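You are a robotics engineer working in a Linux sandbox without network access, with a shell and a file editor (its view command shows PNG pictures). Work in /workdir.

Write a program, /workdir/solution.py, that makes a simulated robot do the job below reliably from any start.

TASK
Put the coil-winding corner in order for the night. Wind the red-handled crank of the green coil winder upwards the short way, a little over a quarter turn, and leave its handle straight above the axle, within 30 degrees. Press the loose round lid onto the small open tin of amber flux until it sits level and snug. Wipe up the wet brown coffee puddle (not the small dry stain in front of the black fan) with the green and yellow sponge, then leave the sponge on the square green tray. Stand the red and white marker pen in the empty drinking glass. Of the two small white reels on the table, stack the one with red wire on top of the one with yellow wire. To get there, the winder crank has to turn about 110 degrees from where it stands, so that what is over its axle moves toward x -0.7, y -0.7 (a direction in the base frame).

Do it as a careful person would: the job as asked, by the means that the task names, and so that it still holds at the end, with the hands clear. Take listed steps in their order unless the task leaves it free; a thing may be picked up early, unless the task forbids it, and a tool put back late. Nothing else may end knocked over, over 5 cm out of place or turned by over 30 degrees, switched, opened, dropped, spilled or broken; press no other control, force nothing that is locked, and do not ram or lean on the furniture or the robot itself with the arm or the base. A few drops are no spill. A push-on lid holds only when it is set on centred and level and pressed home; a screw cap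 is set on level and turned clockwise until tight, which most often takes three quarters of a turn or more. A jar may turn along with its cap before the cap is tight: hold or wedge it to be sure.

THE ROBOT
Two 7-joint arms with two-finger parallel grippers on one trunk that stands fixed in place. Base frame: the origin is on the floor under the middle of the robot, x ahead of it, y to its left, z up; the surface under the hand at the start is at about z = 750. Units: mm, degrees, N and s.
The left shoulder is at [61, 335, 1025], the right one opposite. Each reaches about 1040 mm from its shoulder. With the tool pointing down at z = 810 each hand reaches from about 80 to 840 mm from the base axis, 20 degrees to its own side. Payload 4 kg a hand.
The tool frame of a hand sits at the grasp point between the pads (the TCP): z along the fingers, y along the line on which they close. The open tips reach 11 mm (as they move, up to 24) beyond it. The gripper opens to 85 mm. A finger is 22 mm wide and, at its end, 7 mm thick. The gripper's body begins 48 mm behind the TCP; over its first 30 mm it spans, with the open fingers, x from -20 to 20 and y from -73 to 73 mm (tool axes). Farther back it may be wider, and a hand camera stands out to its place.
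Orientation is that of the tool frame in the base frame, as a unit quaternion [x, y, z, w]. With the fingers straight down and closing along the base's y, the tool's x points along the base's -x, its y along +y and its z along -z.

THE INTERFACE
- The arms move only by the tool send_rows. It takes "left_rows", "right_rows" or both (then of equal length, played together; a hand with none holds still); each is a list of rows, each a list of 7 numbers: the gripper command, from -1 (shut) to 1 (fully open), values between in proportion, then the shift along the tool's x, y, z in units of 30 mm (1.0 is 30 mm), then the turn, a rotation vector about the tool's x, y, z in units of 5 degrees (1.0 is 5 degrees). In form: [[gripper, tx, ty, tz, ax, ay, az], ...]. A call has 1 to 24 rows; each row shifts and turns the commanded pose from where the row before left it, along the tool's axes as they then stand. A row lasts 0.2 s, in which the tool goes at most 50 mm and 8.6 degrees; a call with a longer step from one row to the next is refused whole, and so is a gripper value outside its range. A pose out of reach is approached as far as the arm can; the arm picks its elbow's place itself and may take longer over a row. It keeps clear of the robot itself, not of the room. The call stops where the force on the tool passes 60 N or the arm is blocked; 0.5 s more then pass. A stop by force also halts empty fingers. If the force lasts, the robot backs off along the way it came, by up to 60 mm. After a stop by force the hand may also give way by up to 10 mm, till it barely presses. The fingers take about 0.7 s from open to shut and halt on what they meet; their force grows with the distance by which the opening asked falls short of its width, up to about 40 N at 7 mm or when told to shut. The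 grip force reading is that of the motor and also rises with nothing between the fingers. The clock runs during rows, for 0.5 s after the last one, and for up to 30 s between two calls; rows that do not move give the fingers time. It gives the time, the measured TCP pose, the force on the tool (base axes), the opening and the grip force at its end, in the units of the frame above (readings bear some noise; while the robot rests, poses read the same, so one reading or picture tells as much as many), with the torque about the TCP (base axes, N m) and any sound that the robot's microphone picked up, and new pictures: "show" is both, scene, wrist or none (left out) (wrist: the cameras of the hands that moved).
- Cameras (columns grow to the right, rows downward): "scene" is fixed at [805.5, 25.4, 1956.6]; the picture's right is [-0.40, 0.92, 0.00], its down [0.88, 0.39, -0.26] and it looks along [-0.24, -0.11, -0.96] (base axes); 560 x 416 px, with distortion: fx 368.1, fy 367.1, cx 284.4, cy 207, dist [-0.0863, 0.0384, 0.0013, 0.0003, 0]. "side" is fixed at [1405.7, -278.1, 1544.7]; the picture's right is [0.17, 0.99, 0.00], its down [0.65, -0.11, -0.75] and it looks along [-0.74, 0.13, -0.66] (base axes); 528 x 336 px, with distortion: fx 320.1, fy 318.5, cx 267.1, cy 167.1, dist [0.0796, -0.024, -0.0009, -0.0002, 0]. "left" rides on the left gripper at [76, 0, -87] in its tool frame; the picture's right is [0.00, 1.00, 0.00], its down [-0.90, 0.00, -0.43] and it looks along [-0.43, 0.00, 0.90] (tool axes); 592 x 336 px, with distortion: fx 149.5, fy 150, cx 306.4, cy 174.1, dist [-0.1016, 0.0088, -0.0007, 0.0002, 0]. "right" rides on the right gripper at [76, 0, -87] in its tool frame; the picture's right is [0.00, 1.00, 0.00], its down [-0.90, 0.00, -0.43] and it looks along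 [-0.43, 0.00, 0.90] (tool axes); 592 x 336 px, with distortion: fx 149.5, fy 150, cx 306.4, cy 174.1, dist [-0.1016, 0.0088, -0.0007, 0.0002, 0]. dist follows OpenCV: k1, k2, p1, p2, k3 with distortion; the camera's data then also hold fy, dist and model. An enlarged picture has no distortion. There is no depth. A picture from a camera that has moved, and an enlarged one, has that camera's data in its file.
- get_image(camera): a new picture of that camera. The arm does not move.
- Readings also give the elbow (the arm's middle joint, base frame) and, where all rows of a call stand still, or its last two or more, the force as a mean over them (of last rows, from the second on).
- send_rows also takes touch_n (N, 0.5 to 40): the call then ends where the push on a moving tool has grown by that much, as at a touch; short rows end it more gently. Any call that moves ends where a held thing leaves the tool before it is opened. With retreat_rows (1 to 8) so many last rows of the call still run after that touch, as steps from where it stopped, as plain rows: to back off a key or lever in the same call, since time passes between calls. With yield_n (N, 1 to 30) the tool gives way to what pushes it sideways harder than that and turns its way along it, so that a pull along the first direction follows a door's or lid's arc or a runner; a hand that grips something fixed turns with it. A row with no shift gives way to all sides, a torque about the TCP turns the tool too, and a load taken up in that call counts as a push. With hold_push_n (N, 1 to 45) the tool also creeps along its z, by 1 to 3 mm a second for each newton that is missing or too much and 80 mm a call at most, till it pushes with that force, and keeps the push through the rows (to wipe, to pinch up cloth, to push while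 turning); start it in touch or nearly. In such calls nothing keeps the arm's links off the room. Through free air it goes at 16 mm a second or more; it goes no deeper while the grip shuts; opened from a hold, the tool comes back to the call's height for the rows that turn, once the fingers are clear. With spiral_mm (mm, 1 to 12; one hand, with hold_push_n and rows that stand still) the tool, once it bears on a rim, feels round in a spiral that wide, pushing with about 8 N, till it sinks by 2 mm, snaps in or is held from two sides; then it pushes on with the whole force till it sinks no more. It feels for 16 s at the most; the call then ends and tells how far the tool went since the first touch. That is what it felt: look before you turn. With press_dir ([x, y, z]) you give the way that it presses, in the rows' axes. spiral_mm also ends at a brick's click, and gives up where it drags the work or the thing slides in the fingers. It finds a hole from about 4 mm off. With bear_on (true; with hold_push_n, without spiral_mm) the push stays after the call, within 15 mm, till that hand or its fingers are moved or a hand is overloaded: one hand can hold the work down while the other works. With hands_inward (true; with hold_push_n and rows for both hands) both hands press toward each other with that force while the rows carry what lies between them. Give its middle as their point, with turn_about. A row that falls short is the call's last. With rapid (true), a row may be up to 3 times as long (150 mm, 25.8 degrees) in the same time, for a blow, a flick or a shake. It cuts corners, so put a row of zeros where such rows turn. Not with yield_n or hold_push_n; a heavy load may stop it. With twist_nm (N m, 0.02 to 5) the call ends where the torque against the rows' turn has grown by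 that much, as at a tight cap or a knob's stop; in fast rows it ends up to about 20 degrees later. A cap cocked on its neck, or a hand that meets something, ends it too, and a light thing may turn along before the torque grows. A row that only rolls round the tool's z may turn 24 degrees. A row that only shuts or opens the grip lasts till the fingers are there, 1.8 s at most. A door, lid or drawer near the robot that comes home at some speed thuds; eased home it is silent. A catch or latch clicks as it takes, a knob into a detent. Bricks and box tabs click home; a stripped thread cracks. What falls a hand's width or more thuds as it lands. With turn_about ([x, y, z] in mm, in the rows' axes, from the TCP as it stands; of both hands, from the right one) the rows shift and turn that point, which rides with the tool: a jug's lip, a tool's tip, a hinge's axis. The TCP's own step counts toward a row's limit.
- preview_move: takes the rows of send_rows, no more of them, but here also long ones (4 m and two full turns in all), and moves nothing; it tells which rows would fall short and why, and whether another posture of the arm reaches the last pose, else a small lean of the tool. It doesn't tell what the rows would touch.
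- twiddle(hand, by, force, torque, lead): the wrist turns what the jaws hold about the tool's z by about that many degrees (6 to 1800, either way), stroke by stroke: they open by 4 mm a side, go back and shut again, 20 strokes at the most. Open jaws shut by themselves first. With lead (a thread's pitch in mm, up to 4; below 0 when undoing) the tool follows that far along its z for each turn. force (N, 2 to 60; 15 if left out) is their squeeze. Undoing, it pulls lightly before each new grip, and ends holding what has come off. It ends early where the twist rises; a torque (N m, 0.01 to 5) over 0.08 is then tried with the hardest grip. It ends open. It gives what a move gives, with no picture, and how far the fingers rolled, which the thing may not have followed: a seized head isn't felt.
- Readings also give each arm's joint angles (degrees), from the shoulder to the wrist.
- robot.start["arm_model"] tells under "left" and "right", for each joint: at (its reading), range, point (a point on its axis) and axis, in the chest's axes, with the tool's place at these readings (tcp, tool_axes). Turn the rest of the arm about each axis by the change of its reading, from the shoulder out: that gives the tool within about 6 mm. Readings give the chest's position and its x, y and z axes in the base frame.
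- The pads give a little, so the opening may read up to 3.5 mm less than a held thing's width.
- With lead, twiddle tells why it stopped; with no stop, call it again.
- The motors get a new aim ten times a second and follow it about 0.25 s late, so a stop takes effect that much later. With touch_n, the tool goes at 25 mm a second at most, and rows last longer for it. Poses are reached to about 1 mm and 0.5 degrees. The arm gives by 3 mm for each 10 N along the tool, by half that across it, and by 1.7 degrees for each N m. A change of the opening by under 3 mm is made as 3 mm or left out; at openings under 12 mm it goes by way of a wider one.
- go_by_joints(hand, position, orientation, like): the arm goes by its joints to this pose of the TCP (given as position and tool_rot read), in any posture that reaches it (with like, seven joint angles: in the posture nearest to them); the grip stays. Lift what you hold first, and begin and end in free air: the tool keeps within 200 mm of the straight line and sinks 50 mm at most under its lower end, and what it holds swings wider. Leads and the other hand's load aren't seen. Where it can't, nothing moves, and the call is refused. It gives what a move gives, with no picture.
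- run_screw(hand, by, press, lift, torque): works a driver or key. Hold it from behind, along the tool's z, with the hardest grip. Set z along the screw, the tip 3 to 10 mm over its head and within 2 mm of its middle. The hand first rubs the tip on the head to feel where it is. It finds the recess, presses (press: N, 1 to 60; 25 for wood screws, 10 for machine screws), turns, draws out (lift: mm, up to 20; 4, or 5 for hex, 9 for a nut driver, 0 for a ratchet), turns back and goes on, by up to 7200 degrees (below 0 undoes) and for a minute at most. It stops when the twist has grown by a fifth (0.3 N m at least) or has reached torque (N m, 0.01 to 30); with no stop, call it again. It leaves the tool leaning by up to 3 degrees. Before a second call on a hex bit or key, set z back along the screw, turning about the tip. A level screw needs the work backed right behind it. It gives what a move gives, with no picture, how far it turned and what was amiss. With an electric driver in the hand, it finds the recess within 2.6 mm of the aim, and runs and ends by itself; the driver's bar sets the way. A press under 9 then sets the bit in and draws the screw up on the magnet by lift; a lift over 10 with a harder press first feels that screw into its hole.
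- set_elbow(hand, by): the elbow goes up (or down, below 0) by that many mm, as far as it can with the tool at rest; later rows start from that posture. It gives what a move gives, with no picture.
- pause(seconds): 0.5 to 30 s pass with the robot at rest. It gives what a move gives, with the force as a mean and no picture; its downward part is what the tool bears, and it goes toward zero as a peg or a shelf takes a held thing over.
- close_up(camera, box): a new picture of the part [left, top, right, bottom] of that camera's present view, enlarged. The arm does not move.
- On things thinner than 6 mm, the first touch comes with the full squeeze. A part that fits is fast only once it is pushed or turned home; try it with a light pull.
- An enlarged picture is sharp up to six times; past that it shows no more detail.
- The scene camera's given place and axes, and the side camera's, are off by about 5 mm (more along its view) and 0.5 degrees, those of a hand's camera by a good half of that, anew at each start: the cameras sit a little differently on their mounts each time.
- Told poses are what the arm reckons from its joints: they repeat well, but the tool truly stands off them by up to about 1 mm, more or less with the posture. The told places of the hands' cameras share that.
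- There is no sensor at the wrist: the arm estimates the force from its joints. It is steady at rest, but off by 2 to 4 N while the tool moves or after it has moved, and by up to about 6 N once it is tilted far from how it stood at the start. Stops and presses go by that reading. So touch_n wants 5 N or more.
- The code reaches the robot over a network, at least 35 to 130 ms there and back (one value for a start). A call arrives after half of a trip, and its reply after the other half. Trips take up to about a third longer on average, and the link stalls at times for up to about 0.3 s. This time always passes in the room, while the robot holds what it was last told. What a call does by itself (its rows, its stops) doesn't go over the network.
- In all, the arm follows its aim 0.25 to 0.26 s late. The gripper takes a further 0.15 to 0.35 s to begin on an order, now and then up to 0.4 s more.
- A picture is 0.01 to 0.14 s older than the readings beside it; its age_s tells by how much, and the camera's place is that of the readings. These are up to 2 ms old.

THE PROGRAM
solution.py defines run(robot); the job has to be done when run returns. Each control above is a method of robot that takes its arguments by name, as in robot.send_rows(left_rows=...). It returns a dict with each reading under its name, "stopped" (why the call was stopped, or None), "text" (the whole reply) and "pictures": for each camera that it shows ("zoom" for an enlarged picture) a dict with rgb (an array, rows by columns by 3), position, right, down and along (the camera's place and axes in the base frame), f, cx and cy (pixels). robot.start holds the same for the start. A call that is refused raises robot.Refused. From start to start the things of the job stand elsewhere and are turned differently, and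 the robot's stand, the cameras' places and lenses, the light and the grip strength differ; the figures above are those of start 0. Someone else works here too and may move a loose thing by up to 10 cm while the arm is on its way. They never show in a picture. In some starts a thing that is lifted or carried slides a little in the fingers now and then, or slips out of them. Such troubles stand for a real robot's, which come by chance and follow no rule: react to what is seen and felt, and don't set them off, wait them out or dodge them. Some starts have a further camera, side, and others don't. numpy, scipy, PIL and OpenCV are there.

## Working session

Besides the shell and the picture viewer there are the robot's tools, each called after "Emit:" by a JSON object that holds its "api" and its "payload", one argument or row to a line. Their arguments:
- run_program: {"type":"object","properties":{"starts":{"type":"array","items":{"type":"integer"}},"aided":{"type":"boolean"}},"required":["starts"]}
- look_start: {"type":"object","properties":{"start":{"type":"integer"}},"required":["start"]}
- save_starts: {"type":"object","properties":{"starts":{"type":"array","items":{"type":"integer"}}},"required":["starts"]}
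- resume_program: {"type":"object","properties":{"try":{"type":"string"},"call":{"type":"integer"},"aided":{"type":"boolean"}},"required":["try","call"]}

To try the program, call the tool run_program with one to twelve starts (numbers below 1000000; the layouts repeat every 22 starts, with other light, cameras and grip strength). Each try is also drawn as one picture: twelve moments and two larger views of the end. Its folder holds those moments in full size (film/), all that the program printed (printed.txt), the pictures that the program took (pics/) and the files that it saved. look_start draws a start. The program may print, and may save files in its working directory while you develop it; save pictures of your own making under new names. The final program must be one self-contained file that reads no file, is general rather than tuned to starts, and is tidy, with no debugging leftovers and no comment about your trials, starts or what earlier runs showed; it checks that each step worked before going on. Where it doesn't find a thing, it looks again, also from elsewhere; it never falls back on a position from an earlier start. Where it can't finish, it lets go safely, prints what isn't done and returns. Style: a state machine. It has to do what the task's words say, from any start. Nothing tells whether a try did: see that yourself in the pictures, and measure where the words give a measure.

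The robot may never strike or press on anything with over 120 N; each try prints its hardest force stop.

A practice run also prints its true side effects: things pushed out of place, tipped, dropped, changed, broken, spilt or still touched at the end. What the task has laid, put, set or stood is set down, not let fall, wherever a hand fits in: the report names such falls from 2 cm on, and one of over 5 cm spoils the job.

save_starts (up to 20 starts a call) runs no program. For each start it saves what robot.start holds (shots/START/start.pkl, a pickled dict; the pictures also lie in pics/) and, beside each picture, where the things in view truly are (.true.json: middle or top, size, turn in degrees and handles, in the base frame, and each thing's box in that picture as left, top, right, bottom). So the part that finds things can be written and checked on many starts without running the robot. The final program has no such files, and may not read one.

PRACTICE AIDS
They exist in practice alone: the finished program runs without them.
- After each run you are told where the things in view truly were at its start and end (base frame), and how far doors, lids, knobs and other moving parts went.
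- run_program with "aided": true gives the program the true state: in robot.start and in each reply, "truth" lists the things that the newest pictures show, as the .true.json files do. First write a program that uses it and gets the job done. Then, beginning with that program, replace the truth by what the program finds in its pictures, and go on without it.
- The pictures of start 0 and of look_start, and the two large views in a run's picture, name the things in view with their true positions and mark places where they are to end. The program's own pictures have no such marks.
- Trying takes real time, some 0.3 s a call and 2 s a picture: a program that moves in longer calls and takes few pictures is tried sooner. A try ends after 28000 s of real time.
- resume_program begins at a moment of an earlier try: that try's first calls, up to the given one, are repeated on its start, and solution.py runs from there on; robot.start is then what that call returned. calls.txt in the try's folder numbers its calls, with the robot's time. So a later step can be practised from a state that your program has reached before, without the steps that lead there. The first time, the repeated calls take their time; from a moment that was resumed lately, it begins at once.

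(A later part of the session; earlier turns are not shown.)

```bash
cd /workdir; cat src/60_job.py
```

```text
# ---------------------------------------------------------------- the job

class State(Enum):
    BEGIN = auto()
    SURVEY = auto()
    CONFIRM = auto()
    SEARCH = auto()
    CHOOSE = auto()
    TURN_CRANK = auto()
    TAKE_LID = auto()
    SET_LID = auto()
    PRESS_LID = auto()
    TAKE_SPONGE = auto()
    WIPE = auto()
    FETCH_SPONGE = auto()
    LEAVE_SPONGE = auto()
    TAKE_PEN = auto()
    STAND_PEN = auto()
    TAKE_REEL = auto()
    STACK_REEL = auto()
    RECOVER = auto()
    REVIEW = auto()
    FINISH = auto()
    END = auto()


# The chores in their order: the state that begins each, and the thing that it needs in the hand.
Chore = namedtuple("Chore", "words state thing")
CHORES = CRANK, LID, COFFEE, SPONGE, PEN, STACK = (
    Chore("wind the crank up", State.TURN_CRANK, None),
    Chore("press the lid onto the tin", State.TAKE_LID, "lid"),
    Chore("wipe up the coffee", State.TAKE_SPONGE, "sponge"),
    Chore("leave the sponge on the tray", State.FETCH_SPONGE, "sponge"),
    Chore("stand the pen in the glass", State.TAKE_PEN, "pen"),
    Chore("stack the red reel on the yellow one", State.TAKE_REEL, "red reel"))
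# Where a setback leads, if not to RECOVER.
AFTER_SETBACK = {State.BEGIN: State.SURVEY, State.SURVEY: State.CONFIRM, State.CONFIRM: State.CONFIRM,
                 State.SEARCH: State.SEARCH, State.RECOVER: State.SURVEY, State.FINISH: State.END}
# A picture that shows nothing of use can make the reckoning itself fail; that is a setback like any other.
RECKONING_ERRORS = (ArithmeticError, AttributeError, LookupError, TypeError, ValueError, cv2.error)
TRIES, SEARCHES, SETBACKS = 7, 30, 50
SMALL_SHIFT = 8.0
SEATED_LID_TOP = TABLE + 25.0
FEW_DROPS = 8
LOOKOUTS = [(x, y) for x, y in product((420.0, 680.0), (-170.0, 170.0, -500.0, 500.0))]


class Job:
    """The state machine. Each state is a method that returns the next state or raises a Setback."""

    def __init__(self, robot):
        self.link = Link(robot)
        self.hands = [Hand(self.link, side) for side in ("left", "right")]
        self.bench = Bench([hand.linkage.shoulder for hand in self.hands])
        self.eyes = Eyes(self.link, self.hands, self.bench)
        self.hand = self.hands[0]
        self.way_back = []
        self.tries = dict.fromkeys(CHORES, 0)
        self.searches_left, self.searched = SEARCHES, []
        self.lid_felt_seated = self.reviewed = False

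    def run(self):
        state, setbacks = State.BEGIN, 0
        while state is not State.END:
            try:
                state = getattr(self, state.name.lower())()
            except (Setback, *RECKONING_ERRORS) as setback:
                print(f"{state.name}: {setback}")
                setbacks += 1
                if isinstance(setback, Slipped):
                    self.bench.note_slip(setback)
                state = State.FINISH if setbacks == SETBACKS and state is not State.FINISH else AFTER_SETBACK.get(state, State.RECOVER)
        for chore in CHORES:
            if not self.is_done(chore):
                print(f"Not done: {chore.words}")

    def is_done(self, chore):
        if chore is CRANK:
            return abs(self.bench.crank) < 15
        if chore is COFFEE:
            return self.eyes.spill_zone is not None and len(self.bench.wet) <= FEW_DROPS
        if chore is LID:
            return self.lid_felt_seated or "snap" in self.link.heard
        return self.bench.is_home(chore.thing)

    # -- states

    def begin(self):
        self.eyes.get_bearings()
        return State.SURVEY

    def survey(self):
        self.searched = []
        for hand in self.hands:
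            self.park(hand)
        self.eyes.survey()
        return State.CONFIRM

    def confirm(self):
        while self.eyes.doubtful:
            self.inspect(self.eyes.doubtful.pop())
        return State.SEARCH

    def search(self):
        """Looks for what is missing from one more place: where it was last seen, by the other things, or elsewhere."""
        bench, eyes = self.bench, self.eyes
        places = [bench.last_seen[name] for name in eyes.missing() if name in bench.last_seen]
        places += [pose.p for pose in bench.poses.values()] + LOOKOUTS
        places = [place for place in places if all(apart(place, other) > 150 for other in self.searched)]
        if eyes.has_found_all() or self.hand.load:
            return State.CHOOSE
        if not (places and self.searches_left):
            eyes.ruled_out.clear()
            return State.CHOOSE
        self.searched.append(places[0])
        self.searches_left -= 1
        if self.hover(at_height(places[0], 1020.0), self.hands):
            eyes.look_about(self.hand, places[0])
        return State.CONFIRM

    def choose(self):
        if self.is_done(LID):
            self.eyes.let_be("lid", "tin")
        for chore in CHORES:
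            if not self.is_done(chore) and self.tries[chore] < TRIES:
                self.tries[chore] += 1
                self.reviewed = False
                return State.RECOVER if self.hand.load and self.hand.load.name != chore.thing else chore.state
        return State.FINISH if self.reviewed else State.REVIEW

    def turn_crank(self):
        bench = self.bench
        self.inspect("winder")
        if self.is_done(CRANK):
            return State.CHOOSE
        plan = plan_crank(self.hands, bench)
        if plan is None:
            raise Setback("no hand can get at the crank")
        hand, grip, posture = plan
        self.use(hand).set_opening(CRANK_OPENING)
        arc = crank_arc(bench, grip, 6.0)
        hand.travel([drawn_back(arc[0], 90)] + arc, posture, bench.room())
        self.way_back = [drawn_back(arc[0], 90)]
        hand.move(drawn_back(arc[0], 36))
        if hand.feel(arc[0]):
            raise Setback("the fingers met something beside the crank's handle")
        hand.set_opening(12.0)
        if not 13 < hand.width < 23:
            raise Setback("the crank's handle is not between the fingers")
        hand.play(arc[1:], touch_n=25.0)
        self.way_back = [drawn_back(hand.pose, 70)]
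        bench.crank = crank_angle(bench.poses["winder"], chained(hand.pose, inverted(grip)).p)
        hand.set_opening(CRANK_OPENING)
        self.back_out()
        self.inspect("winder")
        return State.CHOOSE

    def take_lid(self):
        self.take("lid")
        self.link.heard = ""
        return State.SET_LID

    def set_lid(self):
        self.set_home(leeway=6.0, beyond=12.0, force=21.0)
        return State.CHOOSE if self.is_done(LID) else State.PRESS_LID

    def press_lid(self):
        """Presses on the middle of the lid with the shut fingers, which also tells how high it sits."""
        hand = self.hand
        top = at_height(self.bench.poses["lid"].p, SEATED_LID_TOP + fingertip(0.0))
        hand.set_opening(0.0)
        if not self.hover(top + 35 * UP, [hand]):
            raise Setback("the fingers cannot get over the lid")
        seated = Pose(top, hand.pose.R)
        self.way_back = [shifted(seated, 60 * UP)]
        hand.move(shifted(seated, 14 * UP), within=1.0)
        hand.feel(shifted(seated, -14 * UP), force=30.0, step=0.8)
        self.lid_felt_seated = abs(hand.pose.p[2] - top[2]) < 1.5
        self.back_out()
        hand.set_opening(KINDS["lid"].opening)
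        self.check("lid")
        return State.CHOOSE

    def take_sponge(self):
        if self.eyes.spill_zone is None:
            raise Setback("the coffee has not been found")
        self.take("sponge", wiping_stops(self.bench))
        return State.WIPE

    def wipe(self):
        hand, bench = self.hand, self.bench
        self.see_wet_places()
        wet = bench.wet
        for count in range(3):
            stroke = plan_stroke(hand, bench, wet) if len(wet) > FEW_DROPS else None
            if stroke is None:
                break
            self.rub(stroke)
            wet = stroke.missed
        if wet is not bench.wet:
            self.see_wet_places()
        return State.CHOOSE

    def fetch_sponge(self):
        self.take("sponge")
        return State.LEAVE_SPONGE

    def leave_sponge(self):
        self.set_home(leeway=7.0, beyond=6.0)
        return State.CHOOSE

    def take_pen(self):
        self.take("pen")
        return State.STAND_PEN

    def stand_pen(self):
        self.set_home(leeway=30.0, beyond=25.0)
        return State.CHOOSE

    def take_reel(self):
        if not self.hand.load:
            for name in reversed(REELS):
                self.inspect(name, least_slant=35.0)
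            if not self.eyes.tell_reels_apart():
                raise Setback("the colours of the reels' wires do not show")
        self.take("red reel")
        return State.STACK_REEL

    def stack_reel(self):
        self.set_home(leeway=7.0, beyond=8.0)
        return State.CHOOSE

    def recover(self):
        """Gets the hand free and empty."""
        hand = self.hand
        if not hand.load and hand.reading("finger_force") > 2:
            hand.set_opening(min(hand.width + 16, 85.0))
        self.back_out()
        if hand.load:
            self.put_back()
        elif self.bench.room().hand_gap(hand.pose, 85.0) > 3:
            # What has slipped may still cling to the fingers, and must not be carried off.
            hand.set_opening(85.0)
        return State.SURVEY

    def review(self):
        """Looks over all of the work again, as a later step may have upset an earlier one."""
        self.reviewed = True
        return State.SURVEY

    def finish(self):
        if self.hand.load:
            self.put_back()
        for hand in self.hands:
            self.park(hand)
        return State.END

    # -- going and looking

    def use(self, hand):
        """Makes this the working hand, with the other one out of its way."""
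        if hand is not self.hand:
            self.park(self.hand)
            self.hand = hand
        return hand

    def park(self, hand):
        place = hand.linkage.shoulder + [360.0, 170.0 * np.sign(hand.linkage.shoulder[1]), 75.0]
        if np.linalg.norm(hand.pose.p - place) > 10 and (vantage := plan_hover([hand], self.bench, place)):
            hand.travel([vantage.pose], vantage.posture, self.bench.room())

    def hover(self, place, hands):
        """Brings one of these hands to a place, pointing down. Returns whether one can get there."""
        vantage = plan_hover(hands, self.bench, place)
        if vantage:
            self.go_to(vantage)
        return bool(vantage)

    def go_to(self, vantage):
        self.use(vantage.hand).travel([vantage.pose], vantage.posture, self.bench.room())

    def back_out(self):
        way, self.way_back = self.way_back, []
        if way:
            self.hand.move(*way, step=12.0, within=6.0)

    def inspect(self, name, attitudes=None, least_slant=0.0):
        """Takes a close look at a thing, and another if it was not where it was thought to be."""
        hands = [self.hand] if self.hand.load else self.hands
        for _ in range(3):
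            self.go_to(plan_view(hands, self.bench, name, self.bench.landmarks(name), attitudes, least_slant))
            if self.eyes.relocate(name, self.hand) < 30:
                return

    def check(self, name):
        self.inspect(name)
        if not self.bench.is_home(name):
            raise Setback(f"the {name} does not sit well with the {HOMES[name]}")

    def see_wet_places(self):
        if len(self.bench.wet):
            self.go_to(plan_view([self.hand], self.bench, "coffee", self.bench.wet[::len(self.bench.wet) // 60 + 1]))
            self.eyes.note_wet_places(self.eyes.cameras[self.hand])

    # -- handling things

    def take(self, name, on_the_way=()):
        """Picks a thing up, with the hand and the grip that also suit the place where it belongs."""
        if self.hand.load:
            return
        bench, kind = self.bench, KINDS[name]
        visit = self.approach(name, on_the_way)
        hand = visit.hand
        hand.move(visit.short_of_goal(False, 34.0)[-1], within=1.0)
        if hand.feel(visit.goal) and not hand.is_at(visit.goal, 4.0):
            hand.dead_ends.append(visit.posture)
            raise Setback(f"the fingers met something beside the {name}")
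        hand.set_opening(kind.squeeze)
        if not kind.held_at(hand.width, hand.reading("finger_force")):
            raise Setback(f"the {name} is not between the fingers")
        bench.forget(name)
        bench.dropped.discard(name)
        hand.load = Load(name, shifted(visit.load.pose, kind.sag * UP))
        self.way_back = visit.way_out(True)
        self.back_out()
        self.eyes.look_in_hand(hand)

    def approach(self, name, on_the_way):
        """Brings open fingers close to a thing, starting afresh whenever it turns out to have been moved."""
        bench = self.bench
        for _ in range(5):
            source = source_stop(bench, name)
            visit = plan_transfer(self.hands, source, home_stop(bench, name), on_the_way)
            if visit is None:
                for doubted in (name, HOMES[name]):
                    self.inspect(doubted)
                raise Setback(f"no hand can get at the {name}")
            hand = self.use(visit.hand)
            hand.set_opening(source.opening)
            hand.travel(visit.way_in(False), visit.posture, bench.room())
            if self.eyes.relocate(name, hand) > SMALL_SHIFT:
                continue
            visit = source_stop(bench, name).corrected(visit, visit.load)
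            self.way_back = visit.way_out(False)
            hand.move(*visit.short_of_goal(False, 38.0), step=15.0)
            if self.eyes.relocate(name, hand) <= SMALL_SHIFT:
                return source_stop(bench, name).corrected(visit, visit.load)
            self.back_out()
        raise Setback(f"the {name} does not stay put")

    def bring_home(self):
        """Carries the load to just above its place, which it looks at first."""
        hand, bench, name = self.hand, self.bench, self.hand.load.name
        for _ in range(5):
            visit = home_stop(bench, name).best_visit(hand, inverted(hand.load.pose))
            if visit is None:
                raise Setback(f"the {hand.side} hand cannot get at the {HOMES[name]}")
            was = bench.poses[HOMES[name]]
            self.inspect(HOMES[name], None if name == "pen" else visit.goal.R[None])
            if shift_between(HOMES[name], was, bench.poses[HOMES[name]]) > SMALL_SHIFT:
                continue
            visit = home_stop(bench, name).corrected(visit, hand.load)
            hand.travel(visit.way_in(True), visit.posture, bench.room())
            self.eyes.look_in_hand(hand)
            shift = self.eyes.relocate(HOMES[name], hand)
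            fresh = home_stop(bench, name).corrected(visit, hand.load)
            if shift <= SMALL_SHIFT and angle_between(fresh.goal.R, visit.goal.R) < 8 and np.linalg.norm(fresh.goal.p - visit.goal.p) < 12:
                self.way_back = fresh.way_out(True)
                hand.move(*fresh.short_of_goal(True, 45.0)[:-1], step=12.0, within=1.0)
                return fresh
        raise Setback(f"the {name} and the {HOMES[name]} do not stay put")

    def lower(self, visit, leeway, beyond, force):
        """Lowers the load until it bears on something, which must be no more than `leeway` above where it should."""
        hand = self.hand
        if hand.feel(shifted(visit.goal, leeway * UP)):
            raise Setback(f"the {visit.load.name} met something on its way down")
        hand.feel(shifted(visit.goal, -beyond * UP), force=force, step=0.8 if force > 10 else 1.2)

    def set_home(self, leeway, beyond, force=5.0):
        visit = self.bring_home()
        self.lower(visit, leeway, beyond, force)
        self.let_go(visit)
        self.check(visit.load.name)

    def let_go(self, visit):
        hand = self.hand
        load, hand.load = hand.load, None
        self.bench.poses[load.name] = chained(hand.pose, load.pose)
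        self.way_back = [shifted(hand.pose, offset) for offset in visit.empty_way]
        hand.set_opening(KINDS[load.name].release)
        if load.name == "sponge":
            # The tray's wall leaves the fingers little room; above it they can let the sponge spring back fully.
            hand.move(shifted(hand.pose, 8 * UP))
            hand.set_opening(85.0)
        self.back_out()

    def put_back(self):
        """Sets the load down on a free part of the table; a reel that has swung round may have to lie on its side."""
        hand, name = self.hand, self.hand.load.name
        self.eyes.look_in_hand(hand)
        for rest in (UPRIGHT, ON_ITS_SIDE) if name in REELS else (UPRIGHT,):
            if visit := free_stop(self.bench, name, hand.pose.p, rest).best_visit(hand, inverted(hand.load.pose)):
                hand.travel(visit.way_in(True), visit.posture, self.bench.room())
                hand.feel(shifted(visit.goal, -15 * UP), force=5.0, step=1.5)
                self.let_go(visit)
                self.bench.forget(name)
                return
        raise Setback(f"there is no place for the {name}")

    def rub(self, stroke):
        """Wipes there and back, with the sponge pressed lightly onto the table."""
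        hand = self.hand
        hand.travel([shifted(stroke.start, 35 * UP), stroke.start, stroke.end], stroke.posture, self.bench.room())
        self.way_back = [shifted(stroke.start, 45 * UP)]
        if not hand.feel(shifted(stroke.start, 6 * UP)):
            hand.feel(shifted(stroke.start, -8 * UP), force=5.0, step=1.0)
        sink = (hand.pose.p[2] - stroke.start.p[2]) * UP
        for end in (stroke.end, stroke.start):
            if hand.play(hand.path([shifted(end, sink)], 10.0)):
                raise Setback("the sponge met something")
        self.back_out()
        self.eyes.look_in_hand(hand)


def run(robot):
    Job(robot).run()
```

```bash
cd /workdir; cat src/00_head.py src/25_hand.py; cat dev/drops.py; cat dev/hooks.py
```

```text
"""Puts the coil-winding corner in order: crank up, lid on, puddle wiped, pen in the glass, reels stacked."""
from collections import namedtuple
from dataclasses import dataclass, replace
from enum import Enum, auto
from functools import cached_property
from itertools import combinations, product

import cv2
import numpy as np
from scipy import ndimage, optimize, spatial
from scipy.spatial.transform import Rotation

# Lengths are in mm, angles in degrees, forces in N; places are in the base frame.
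TABLE = 750.0
UP = np.array([0.0, 0.0, 1.0])


class Setback(Exception):
    """A step did not work out."""


class Slipped(Setback):
    """What the hand carried has left it, near this place."""

    def __init__(self, name, place):
        super().__init__(f"the {name} slipped out of the fingers")
        self.name, self.place = name, place


class Link:
    """The robot, the last readings that it sent, and the sounds that it has heard."""

    def __init__(self, robot):
        self.robot = robot
        self.readings = robot.start
        self.heard = ""

    def call(self, control, **arguments):
        try:
            reply = getattr(self.robot, control)(**arguments)
        except self.robot.Refused as refusal:
            raise Setback(f"{control} was refused: {refusal}") from refusal
        if "left_position" in reply:
            self.readings = reply
        self.heard += reply["text"].partition("heard:")[2].partition("\n")[0]
        return reply


def fingertip(opening):
    """How far the fingertips reach beyond the TCP: they swing forward as they close."""
    return 10.4 + 57.15 * (np.sqrt(1 - (0.648 - (85 - opening) / 114.3) ** 2) - 0.7616)


PAD_BALLS = 18
SWING_HEIGHT = 1100.0


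def hand_balls(opening):
    """The hand and wrist as balls (x, y, z, radius) in the tool frame; the pads come first."""
    tip, half = fingertip(opening), opening / 2
    knuckle = np.array([48 + opening / 13, -64 - opening / 3.5])
    joint = np.array([half + 18, tip - 48])
    pad = [(x, half + 3.5, tip - 4, 4) for x in (-7, 0, 7)]
    pad += [(x, half + 6.5, tip - back, 7) for x in (-4.5, 4.5) for back in (13, 23, 33)]
    link = [(0, *(joint + k * (knuckle - joint)), 14) for k in (0, 0.33, 0.66, 1)]
    link += [(x, half + 2, tip - 45, 8) for x in (-12, 12)]
    link += [(0, 22, -68, 21), (0, 12, -92, 30), (58, 24, -155, 25)]
    mirror = np.array([1, -1, 1, 1])
    body = [(0, 0, -68, 21), (-40, 0, -94, 20), (-40, 0, -112, 20), (81, 0, -98, 23), (55, 0, -114, 14)]
    body += [(0, 0, z, 40) for z in range(-120, -290, -27)] + [(0, 0, -310, 52)]
    return np.vstack([pad, pad * mirror, link, link * mirror, body])


@dataclass
class Load:
    """What a hand carries, and the pose that it has in the tool frame."""
    name: str
    pose: Pose


class Hand:
    """One arm with its gripper."""

    def __init__(self, link, side):
        start = link.robot.start
        self.link, self.side = link, side
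        self.linkage = Linkage(start["arm_model"][side], start["chest position"])
        self.opening = self.width
        self.load = None
        self.dead_ends = []

    def reading(self, name):
        return np.array(self.link.readings[f"{self.side}_{name}"], float)

    @property
    def pose(self):
        return Pose(self.reading("position"), Rotation.from_quat(self.reading("tool_rot")).as_matrix())

    @property
    def joints(self):
        return self.reading("joint angles")

    @property
    def width(self):
        return float(self.reading("grip_width"))

    def solids(self):
        """The rough shape of arm and hand as they stand."""
        pose, elbow = self.pose, self.reading("elbow")
        wrist = drawn_back(pose, self.linkage.hand).p
        return [rod(self.linkage.shoulder, elbow, 70), rod(elbow, wrist, 65), rod(wrist, drawn_back(pose, 90).p, 52),
                solid_at(pose, block((-25, -72, -110), (25, 72, 15))), solid_at(pose, block((0, -45, -180), (100, 45, -80)))]

    def is_at(self, pose, within):
        return np.linalg.norm(self.pose.p - pose.p) < within and angle_between(self.pose.R, pose.R) < 0.6 * within

    def rows(self, poses):
        grip = float(np.clip(self.opening / 42.5 - 1, -1, 1))
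        here, rows = self.pose, []
        for pose in poses:
            shift = here.R.T @ (pose.p - here.p) / 30
            twist = Rotation.from_matrix(here.R.T @ pose.R).as_rotvec(degrees=True) / 5
            rows.append([grip, *shift.tolist(), *twist.tolist()])
            here = pose
        return rows

    def path(self, goals, step):
        return through([self.pose, *goals], step, 7.0)

    def play(self, poses, **options):
        """Goes through closely spaced poses. Returns whether the move was stopped on its way."""
        rows = self.rows(poses)
        for first in range(0, len(rows), 24):
            reply = self.link.call("send_rows", **{f"{self.side}_rows": rows[first:first + 24]}, **options)
            self.check_load()
            if reply["stopped"]:
                return True
        return False

    def check_load(self):
        if self.load and not KINDS[self.load.name].held_at(self.width, self.reading("finger_force")):
            name, self.load = self.load.name, None
            raise Slipped(name, self.pose.p)

    def move(self, *goals, step=25.0, within=2.5):
        """Goes through free air, and makes up for what it falls short by."""
        for _ in range(3):
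            if len(goals) == 1 and self.is_at(goals[0], within):
                return
            if self.play(self.path(goals, step)):
                raise Setback(f"the {self.side} hand met something")
            goals = goals[-1:]
        if not self.is_at(goals[0], 8.0):
            raise Setback(f"the {self.side} hand fell short")

    def feel(self, *goals, force=7.0, step=4.0):
        """Goes slowly until it arrives or touches something. Returns whether it touched."""
        return self.play(self.path(goals, step), touch_n=force)

    def set_opening(self, opening):
        self.opening = opening
        for _ in range(2):
            if not self.play([self.pose]):
                break

    def reaches(self, poses):
        """Whether the robot says that the arm can follow these closely spaced poses."""
        if not poses:
            return True
        keep = np.unique(np.linspace(0, len(poses) - 1, 24).round().astype(int))
        rows = self.rows([poses[i] for i in keep])
        return "fall short" not in self.link.call("preview_move", **{f"{self.side}_rows": rows})["text"]

    def follows(self, poses):
        """Whether the arm can follow these poses from its present posture, well inside its joints' ranges."""
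        q, strain = self.linkage.postures(*stacked([self.pose] + poses))
        unlike = np.abs(q[0] - self.joints)[:, 3:].max(-1)
        alive = unlike < unlike.min() + 15
        for before, after, easy in zip(q, q[1:], strain[1:] < 6):
            alive = (np.abs(before[alive][:, None] - after).max(-1) < 50).any(0) & easy
        return bool(alive.any())

    def raised(self, pose, height):
        """This pose brought up to a height, and drawn toward the shoulder as far as the arm needs for that."""
        p = at_height(pose.p, max(pose.p[2], height))
        x, y, z = p - self.linkage.hand * pose.R[:, 2] - self.linkage.shoulder
        out, longest = np.hypot(x, y), self.linkage.upper + self.linkage.fore - 15
        if p[2] > pose.p[2]:
            p -= np.array([x, y, 0]) / out * max(0, out - np.sqrt(max(longest ** 2 - z ** 2, 0)))
        return Pose(p, pose.R)

    def travel(self, way, posture, room):
        """Goes to the first pose of `way`, arriving in a posture that can go on along it."""
        route = self.route(way, posture, room)
        if route is None:
            self.rise(room)
            route = self.route(way, posture, room)
        if route is None:
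            self.change_posture(way[0], posture)
            route = self.route(way, posture, room)
        if route is None or self.play(route):
            self.dead_ends.append(posture)
            raise Setback(f"there is no clear way for the {self.side} hand")
        self.move(way[0])

    def route(self, way, posture, room):
        """A route to the first pose of `way` that is clear and within reach, or None.

        It stays as low as it can, so that a thing that slips does not fall far.
        """
        here, goal, step = self.pose, way[0], 28.0 if self.load else 42.0
        if self.joints[1] < 0:
            return None
        onward = through(way, step, 7.5)
        for height in (0, 900, 1000):
            up, over = self.raised(here, height), self.raised(goal, height)
            for crossing in self.crossings(up, over, posture):
                corners = [here, *self.lifted_clear([up] + through([up, *crossing, over], step / 1.5, 7.0), room), goal]
                poses = through(corners, step, 7.5)
                if self.is_clear(corners, room) and self.follows(poses + onward) and self.reaches(poses + onward):
                    return poses
        return None

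    def lifted_clear(self, poses, room):
        """These poses, each raised as little as takes it well over all that is in the way."""
        p, R = stacked(poses)
        lifts = np.arange(0.0, 330.0, 15.0)
        gaps = room.travel_gap(Pose(p + lifts[:, None, None] * UP, R), self.width, self.load)
        wanted = np.minimum(self.gap_by_ends(p, gaps[:, [0, -1]].min(0)), 20 if self.load else 32)
        needed = np.where(gaps < wanted - 1, lifts[:, None] + 15, 0).max(0)
        steps = np.abs(np.arange(len(p)) - np.arange(len(p))[:, None])
        heights = (np.where(needed > 0, p[:, 2] + needed, 0) - 18 * np.maximum(steps - 1, 0)).max(1)
        return [self.raised(pose, height) for pose, height in zip(poses, heights)]

    @staticmethod
    def gap_by_ends(places, end_gaps):
        """The gap that a route can be asked to keep, which may narrow toward its ends to theirs."""
        return (end_gaps + 0.15 * np.linalg.norm(places[:, None, :2] - places[[0, -1], :2], axis=-1)).min(1)

    def crossings(self, start, goal, posture):
        """Poses to pass between two others: none, those of a spin the long way round, or those of an even
        change of all joints."""
        yield []
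        spin = wrap(lean_and_spin(goal.R)[1] - lean_and_spin(start.R)[1])
        yield between(start, goal, 1000.0, 60.0, -np.copysign(360.0, spin))[:-1]
        first, last = self.linkage.posture_like(start, self.joints), self.linkage.posture_like(goal, posture)
        if first is not None and last is not None:
            count = int(np.abs(last - first).max() / 6) + 2
            yield [self.linkage.tool_pose(joints) for joints in np.linspace(first, last, count)[1:-1]]

    def is_clear(self, corners, room):
        poses = stacked(corners[:1] + through(corners, 12.0, 4.0))
        gaps = room.travel_gap(poses, self.width, self.load)
        least = self.gap_by_ends(poses.p, gaps[[0, -1]].clip(None, 14))
        return bool((gaps > np.minimum(least, np.minimum(least / 2, 12)) - 2).all())

    def rise(self, room):
        """Goes high over the table, first a little aside if need be; where no way seems clear, it feels its way up."""
        here = self.pose
        for aside in [here, drawn_back(here, 70)] + [shifted(here, 70 * level(angle)) for angle in range(0, 360, 45)]:
            corners = [here, aside, self.raised(aside, SWING_HEIGHT)]
            if self.is_clear(corners, room) and (aside is here or self.reaches(through(corners[:2], 30.0, 7.5))):
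                self.play(through(corners, 30.0, 7.5))
                break
        else:
            self.feel(self.raised(here, SWING_HEIGHT))
        if self.pose.p[2] < SWING_HEIGHT - 60:
            raise Setback(f"the {self.side} hand cannot rise")

    def change_posture(self, goal, posture):
        """Goes by the joints, high over the table, to a place above `goal` and a posture like this one."""
        lean, spin = lean_and_spin(goal.R)
        for share in (1.0, 0.7, 0.4, 0.0):
            R = Rotation.from_rotvec(share * lean).as_matrix() @ attitude(spin)
            over = self.raised(Pose(goal.p, R), SWING_HEIGHT)
            like = self.linkage.posture_like(over, posture)
            if like is not None and np.abs(like - posture).max() < 120:
                self.link.call("go_by_joints", hand=self.side, position=over.p.tolist(), like=like.tolist(),
                               orientation=Rotation.from_matrix(over.R).as_quat().tolist())
                self.check_load()
                return

    def effort(self, postures, start=None):
        """The cost of changing to these postures. Bending the wrist over counts extra, as does one that has failed."""
        start = self.joints if start is None else start
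        failures = sum(np.abs(postures - failed).max(-1) < 20 for failed in self.dead_ends)
        return np.abs(postures - start).max(-1) / 200 + 1.5 * (postures[..., 5] * start[5] < 0) + 5 * failures

    def easiest(self, poses):
        """For each of n poses, the posture for it and the cost of getting there."""
        q, strain = self.linkage.best_postures([poses])
        return q, strain + self.effort(q)
# ---- stress test: lets each thing fall once at a random moment of its carry (development only)
_D = __import__('types').SimpleNamespace(done=set(), rng=None)
@_wrap(Hand, 'play')
def _(old, self, poses, **options):
    if _D.rng is None: _D.rng = np.random.default_rng(int(abs(self.link.robot.start['pictures']['scene']['position'][0]) * 10))
    if self.load and self.load.name not in _D.done and not options and len(poses) > 1 and (near := [i for i, p in enumerate(poses) if 15 < apart(middle_of(self.load.name, chained(p, self.load.pose)), _S.job.bench.poses[HOMES[self.load.name]].p) < 65]):
        k = _D.rng.choice(near) + 1; _D.done.add(self.load.name); old(self, poses[:k])
        pose = chained(self.pose, self.load.pose); low = placed(pose, KINDS[self.load.name].points)[:, 2].min() - TABLE
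        home = _S.job.bench.poses[HOMES[self.load.name]]
        log(f'  DROP {self.load.name} from {low:.0f} at {_r(middle_of(self.load.name, pose), 0)} home {apart(middle_of(self.load.name, pose), home.p):.0f}')
        grip = float(np.clip((self.width + (39 if self.load.name == 'sponge' else 22)) / 42.5 - 1, -1, 1))
        self.link.call('send_rows', **{f'{self.side}_rows': [[grip, 0, 0, 0, 0, 0, 0]] * 3})
        if self.load.name == 'pen' : self.link.call('send_rows', **{f'{self.side}_rows': [[grip, 0, 0, -0.5, 0, 0, 0]] * 2})
        self.opening = min(self.width + 10, 85.0); name, self.load = self.load.name, None
        raise Slipped(name, self.pose.p)
    return old(self, poses, **options)
# ---- logging hooks (development only; the truth is only compared against, never used)
import sys, pickle, time
sys.path.insert(0, '/workdir/dev')
import truth as _T
_C = __import__('types').SimpleNamespace(**globals())
_S = __import__('types').SimpleNamespace(k=0, truth=[], pic=None, job=None, t0=time.time())
_NM = {'lid': 'flux tin lid', 'pen': 'marker pen', 'red reel': 'wire reel', 'yellow reel': 'wire reel', 'sponge': 'sponge', 'tin': 'flux tin', 'tray': 'pin tray', 'glass': 'rinsing glass'}
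def log(*a): print(*a, file=open('log.txt', 'a'))
def _r(v, d=1): return np.round(np.asarray(v, float), d).tolist()
def _err(name, pose, R=np.eye(3)):
    if pose is None: return ''
    if name == 'winder':
        ts = [t for t in _S.truth if t['name'] == 'winder crank']
        return ts and f"e{_r((pose.p - ts[0]['pivot'])[:2])} crank {_S.job.bench.crank:.0f}/{180 - ts[0]['now']:.0f}" or ''
    c = middle_of(name, pose); ts = [t for t in _S.truth if t['name'] == _NM[name]]
    if not ts: return ''
    t = min(ts, key=lambda t: np.linalg.norm(t['centre'] - c))
    return f"e{_r((c - t['centre']) @ R)}" + (f" tilt{t['tilt']}" if t.get('tilt') else '')
def _m(m): return f'w{m.worth:.2f} o{m.outline:.2f} c{m.colour:.2f} s{m.share:.2f}'
def _dump(tag, view, **k):
    if view is None: return
    _S.k += 1; j = _S.job
    pickle.dump(dict(tones=view.tones.astype(np.float16), camera=tuple(view.camera), focal=view.focal, centre=view.centre, truth=_S.truth,
        poses={n: tuple(p) for n, p in j.bench.poses.items()}, crank=j.bench.crank, side=j.hand.side,
        hands={h.side: dict(pose=tuple(h.pose), width=h.width, load=h.load and (h.load.name, tuple(h.load.pose)), mount=tuple(j.eyes.cameras[h].mount)) for h in j.hands}, **k),
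        open(f'y{_S.k:03d}_{tag}.pkl', 'wb'))
    return _S.k
def _wrap(cls, name):
    def deco(f):
        old = getattr(cls, name); setattr(cls, name, lambda self, *a, **k: f(old, self, *a, **k))
    return deco
@_wrap(Job, 'run')
def _(old, self):
    _S.job = self; old(self); log(f'END t={self.link.readings["t"]:.0f} real={time.time() - _S.t0:.0f} cpu={time.process_time():.0f}', [c.words for c in CHORES if not self.is_done(c)])
_print = print
def print(*a, **k):
    _print(*a, **k)
    if 'file' not in k: log('  >>', *a)
@_wrap(Link, 'call')
def _(old, self, control, **k):
    r = old(self, control, **k)
    if control == 'close_up': _S.truth = (_S.truth if _S.pic == 'open' else []) + (r.get('truth') or []); _S.pic = _S.pic and 'open'
    heard = [l for l in r['text'].split('\n') if 'heard' in l]
    if heard or (r.get('stopped') and 'as much as was asked' not in r['stopped']): log('   !', r.get('t'), heard, (r.get('stopped') or '')[:90])
    return r
@_wrap(Camera, 'view')
def _(old, self, *a):
    _S.pic = 'new'; v = _S.view = old(self, *a); _S.pic = None; return v
@_wrap(Camera, 'calibrate')
def _(old, self):
    p = self.mount.p; old(self); log('calib', self.name, _r(self.mount.p - p))
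@_wrap(Camera, 'align')
def _(old, self, seen, true):
    p = self.mount; old(self, seen, true); log('align', len(seen), _r(self.mount.p - p.p), round(angle_between(p.R, self.mount.R), 2))
@_wrap(Eyes, 'close_look')
def _(old, self, name, camera, *a):
    pose = self.bench.poses[name]; m = old(self, name, camera, *a)
    kind = 'pre' if getattr(_S, 'searching', 0) and not self.aligned else 'check' if getattr(_S, 'searching', 0) else "look" if self.aligned else "far"
    if kind == 'pre': return m
    k = _dump(name.replace(' ', ''), _S.view, name=name, start=tuple(pose), cam=camera.name, match=m.pose and tuple(m.pose))
    log(f'  {k} {kind} {name} {camera.name[0]} {_m(m)}', _err(name, m.pose), 'REJECTED ' + str(_r(pose.p, 0)) if kind == 'check' and not is_sure(name, m) else '' if is_good(name, m) or m.share <= IN_SIGHT else 'BAD'); return m
@_wrap(Eyes, 'with_crank')
def _(old, self, *a):
    m = old(self, *a); log('  crank', _m(m), _err('winder', m.pose)); return m
@_wrap(Eyes, 'look_for')
def _(old, self, name, camera, view, *a):
    _S.searching = 1; r = old(self, name, camera, view, *a); _S.searching = 0
    if self.aligned and (not r or name in self.bench.last_seen or camera.hand): log('  search', name, camera.name, r and _r(self.bench.poses[name].p, 0), _dump('search', view, name=name, cam=camera.name))
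    return r
@_wrap(Eyes, 'is_still_there')
def _(old, self, name, view):
    r = old(self, name, view)
    if not r: log('  not still there:', name, _m(_S.fit))
    return r
@_wrap(Eyes, 'survey')
def _(old, self):
    first = not self.aligned; old(self); r = self.doubtful; b = self.bench
    log(f'[{self.hands[0].link.readings["t"]:.0f}] survey missing', self.missing(), 'doubts', r, 'wet', len(b.wet), 'redness', _r(list(self.redness.values()), 2))
    if first: pickle.dump(dict(heights=b.clutter.heights.astype(np.uint8), poses={n: tuple(p) for n, p in b.poses.items()}, wet=b.wet), open('first.pkl', 'wb'))
    return r
_fit = fit
def fit(*a, **k):
    _S.fit = _fit(*a, **k); _S.fits = getattr(_S, 'fits', [])[-9:] + [_S.fit]; return _S.fit
@_wrap(Eyes, 'look_in_hand')
def _(old, self, hand):
    was = hand.load; _S.fits = []; old(self, hand); n = was.name; d = chained(hand.load.pose, inverted(was.pose))
    k = _dump(n.replace(' ', '') + '_held', _S.view, name=n, start=tuple(was.pose), cam=hand.side)
    log(f'  {k} held {n} {_m(_S.fits[0])}', f'multi {max(m.worth for m in _S.fits[1:]):.2f}' if _S.fits[1:] else '', 'by', _r(middle_of(n, hand.load.pose) - middle_of(n, was.pose)),
        f'{Rotation.from_matrix(d.R).as_rotvec(degrees=True)[1]:.0f}deg', _err(n, chained(hand.pose, hand.load.pose), hand.pose.R))
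@_wrap(Eyes, 'note_wet_places')
def _(old, self, camera, *a):
    old(self, camera, *a); log('  wet', camera.name, len(self.bench.wet), _dump('wet', _S.view, cam=camera.name, wet=self.bench.wet) if not a else '')
@_wrap(Eyes, 'tell_reels_apart')
def _(old, self):
    log('  redness', _r(list(self.redness.values()), 2)); return old(self)
@_wrap(Hand, 'change_posture')
def _(old, self, *a):
    t = self.link.readings['t']; old(self, *a); log(f'  swing {self.side} {self.link.readings["t"] - t:.0f}s', self.load and 'LOADED' or '')
@_wrap(Hand, 'rise')
def _(old, self, *a):
    log(f'  swing-rise {self.side}', self.load and 'LOADED' or ''); old(self, *a)
@_wrap(Job, 'choose')
def _(old, self):
    r = old(self); log(f'[{self.link.readings["t"]:.0f}] {r.name}'); return r
@_wrap(Job, 'lower')
def _(old, self, visit, *a, **k):
    old(self, visit, *a, **k); log('  lowered', visit.load.name, round(self.hand.pose.p[2] - visit.goal.p[2], 1), self.link.heard)
@_wrap(Job, 'press_lid')
def _(old, self):
    log('  PRESS'); return old(self)
@_wrap(Job, 'approach')
def _(old, self, name, *a):
    v = old(self, name, *a); R = v.goal.R
    log(f'  grip {name} {v.hand.side} p{-np.degrees(np.arcsin(R[2, 0])):.0f} r{np.degrees(np.arcsin(R[2, 1])):.0f} cost{v.cost:.1f} gap{self.bench.room(name).hand_gap(v.goal, KINDS[name].opening):.0f}'); return v
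```

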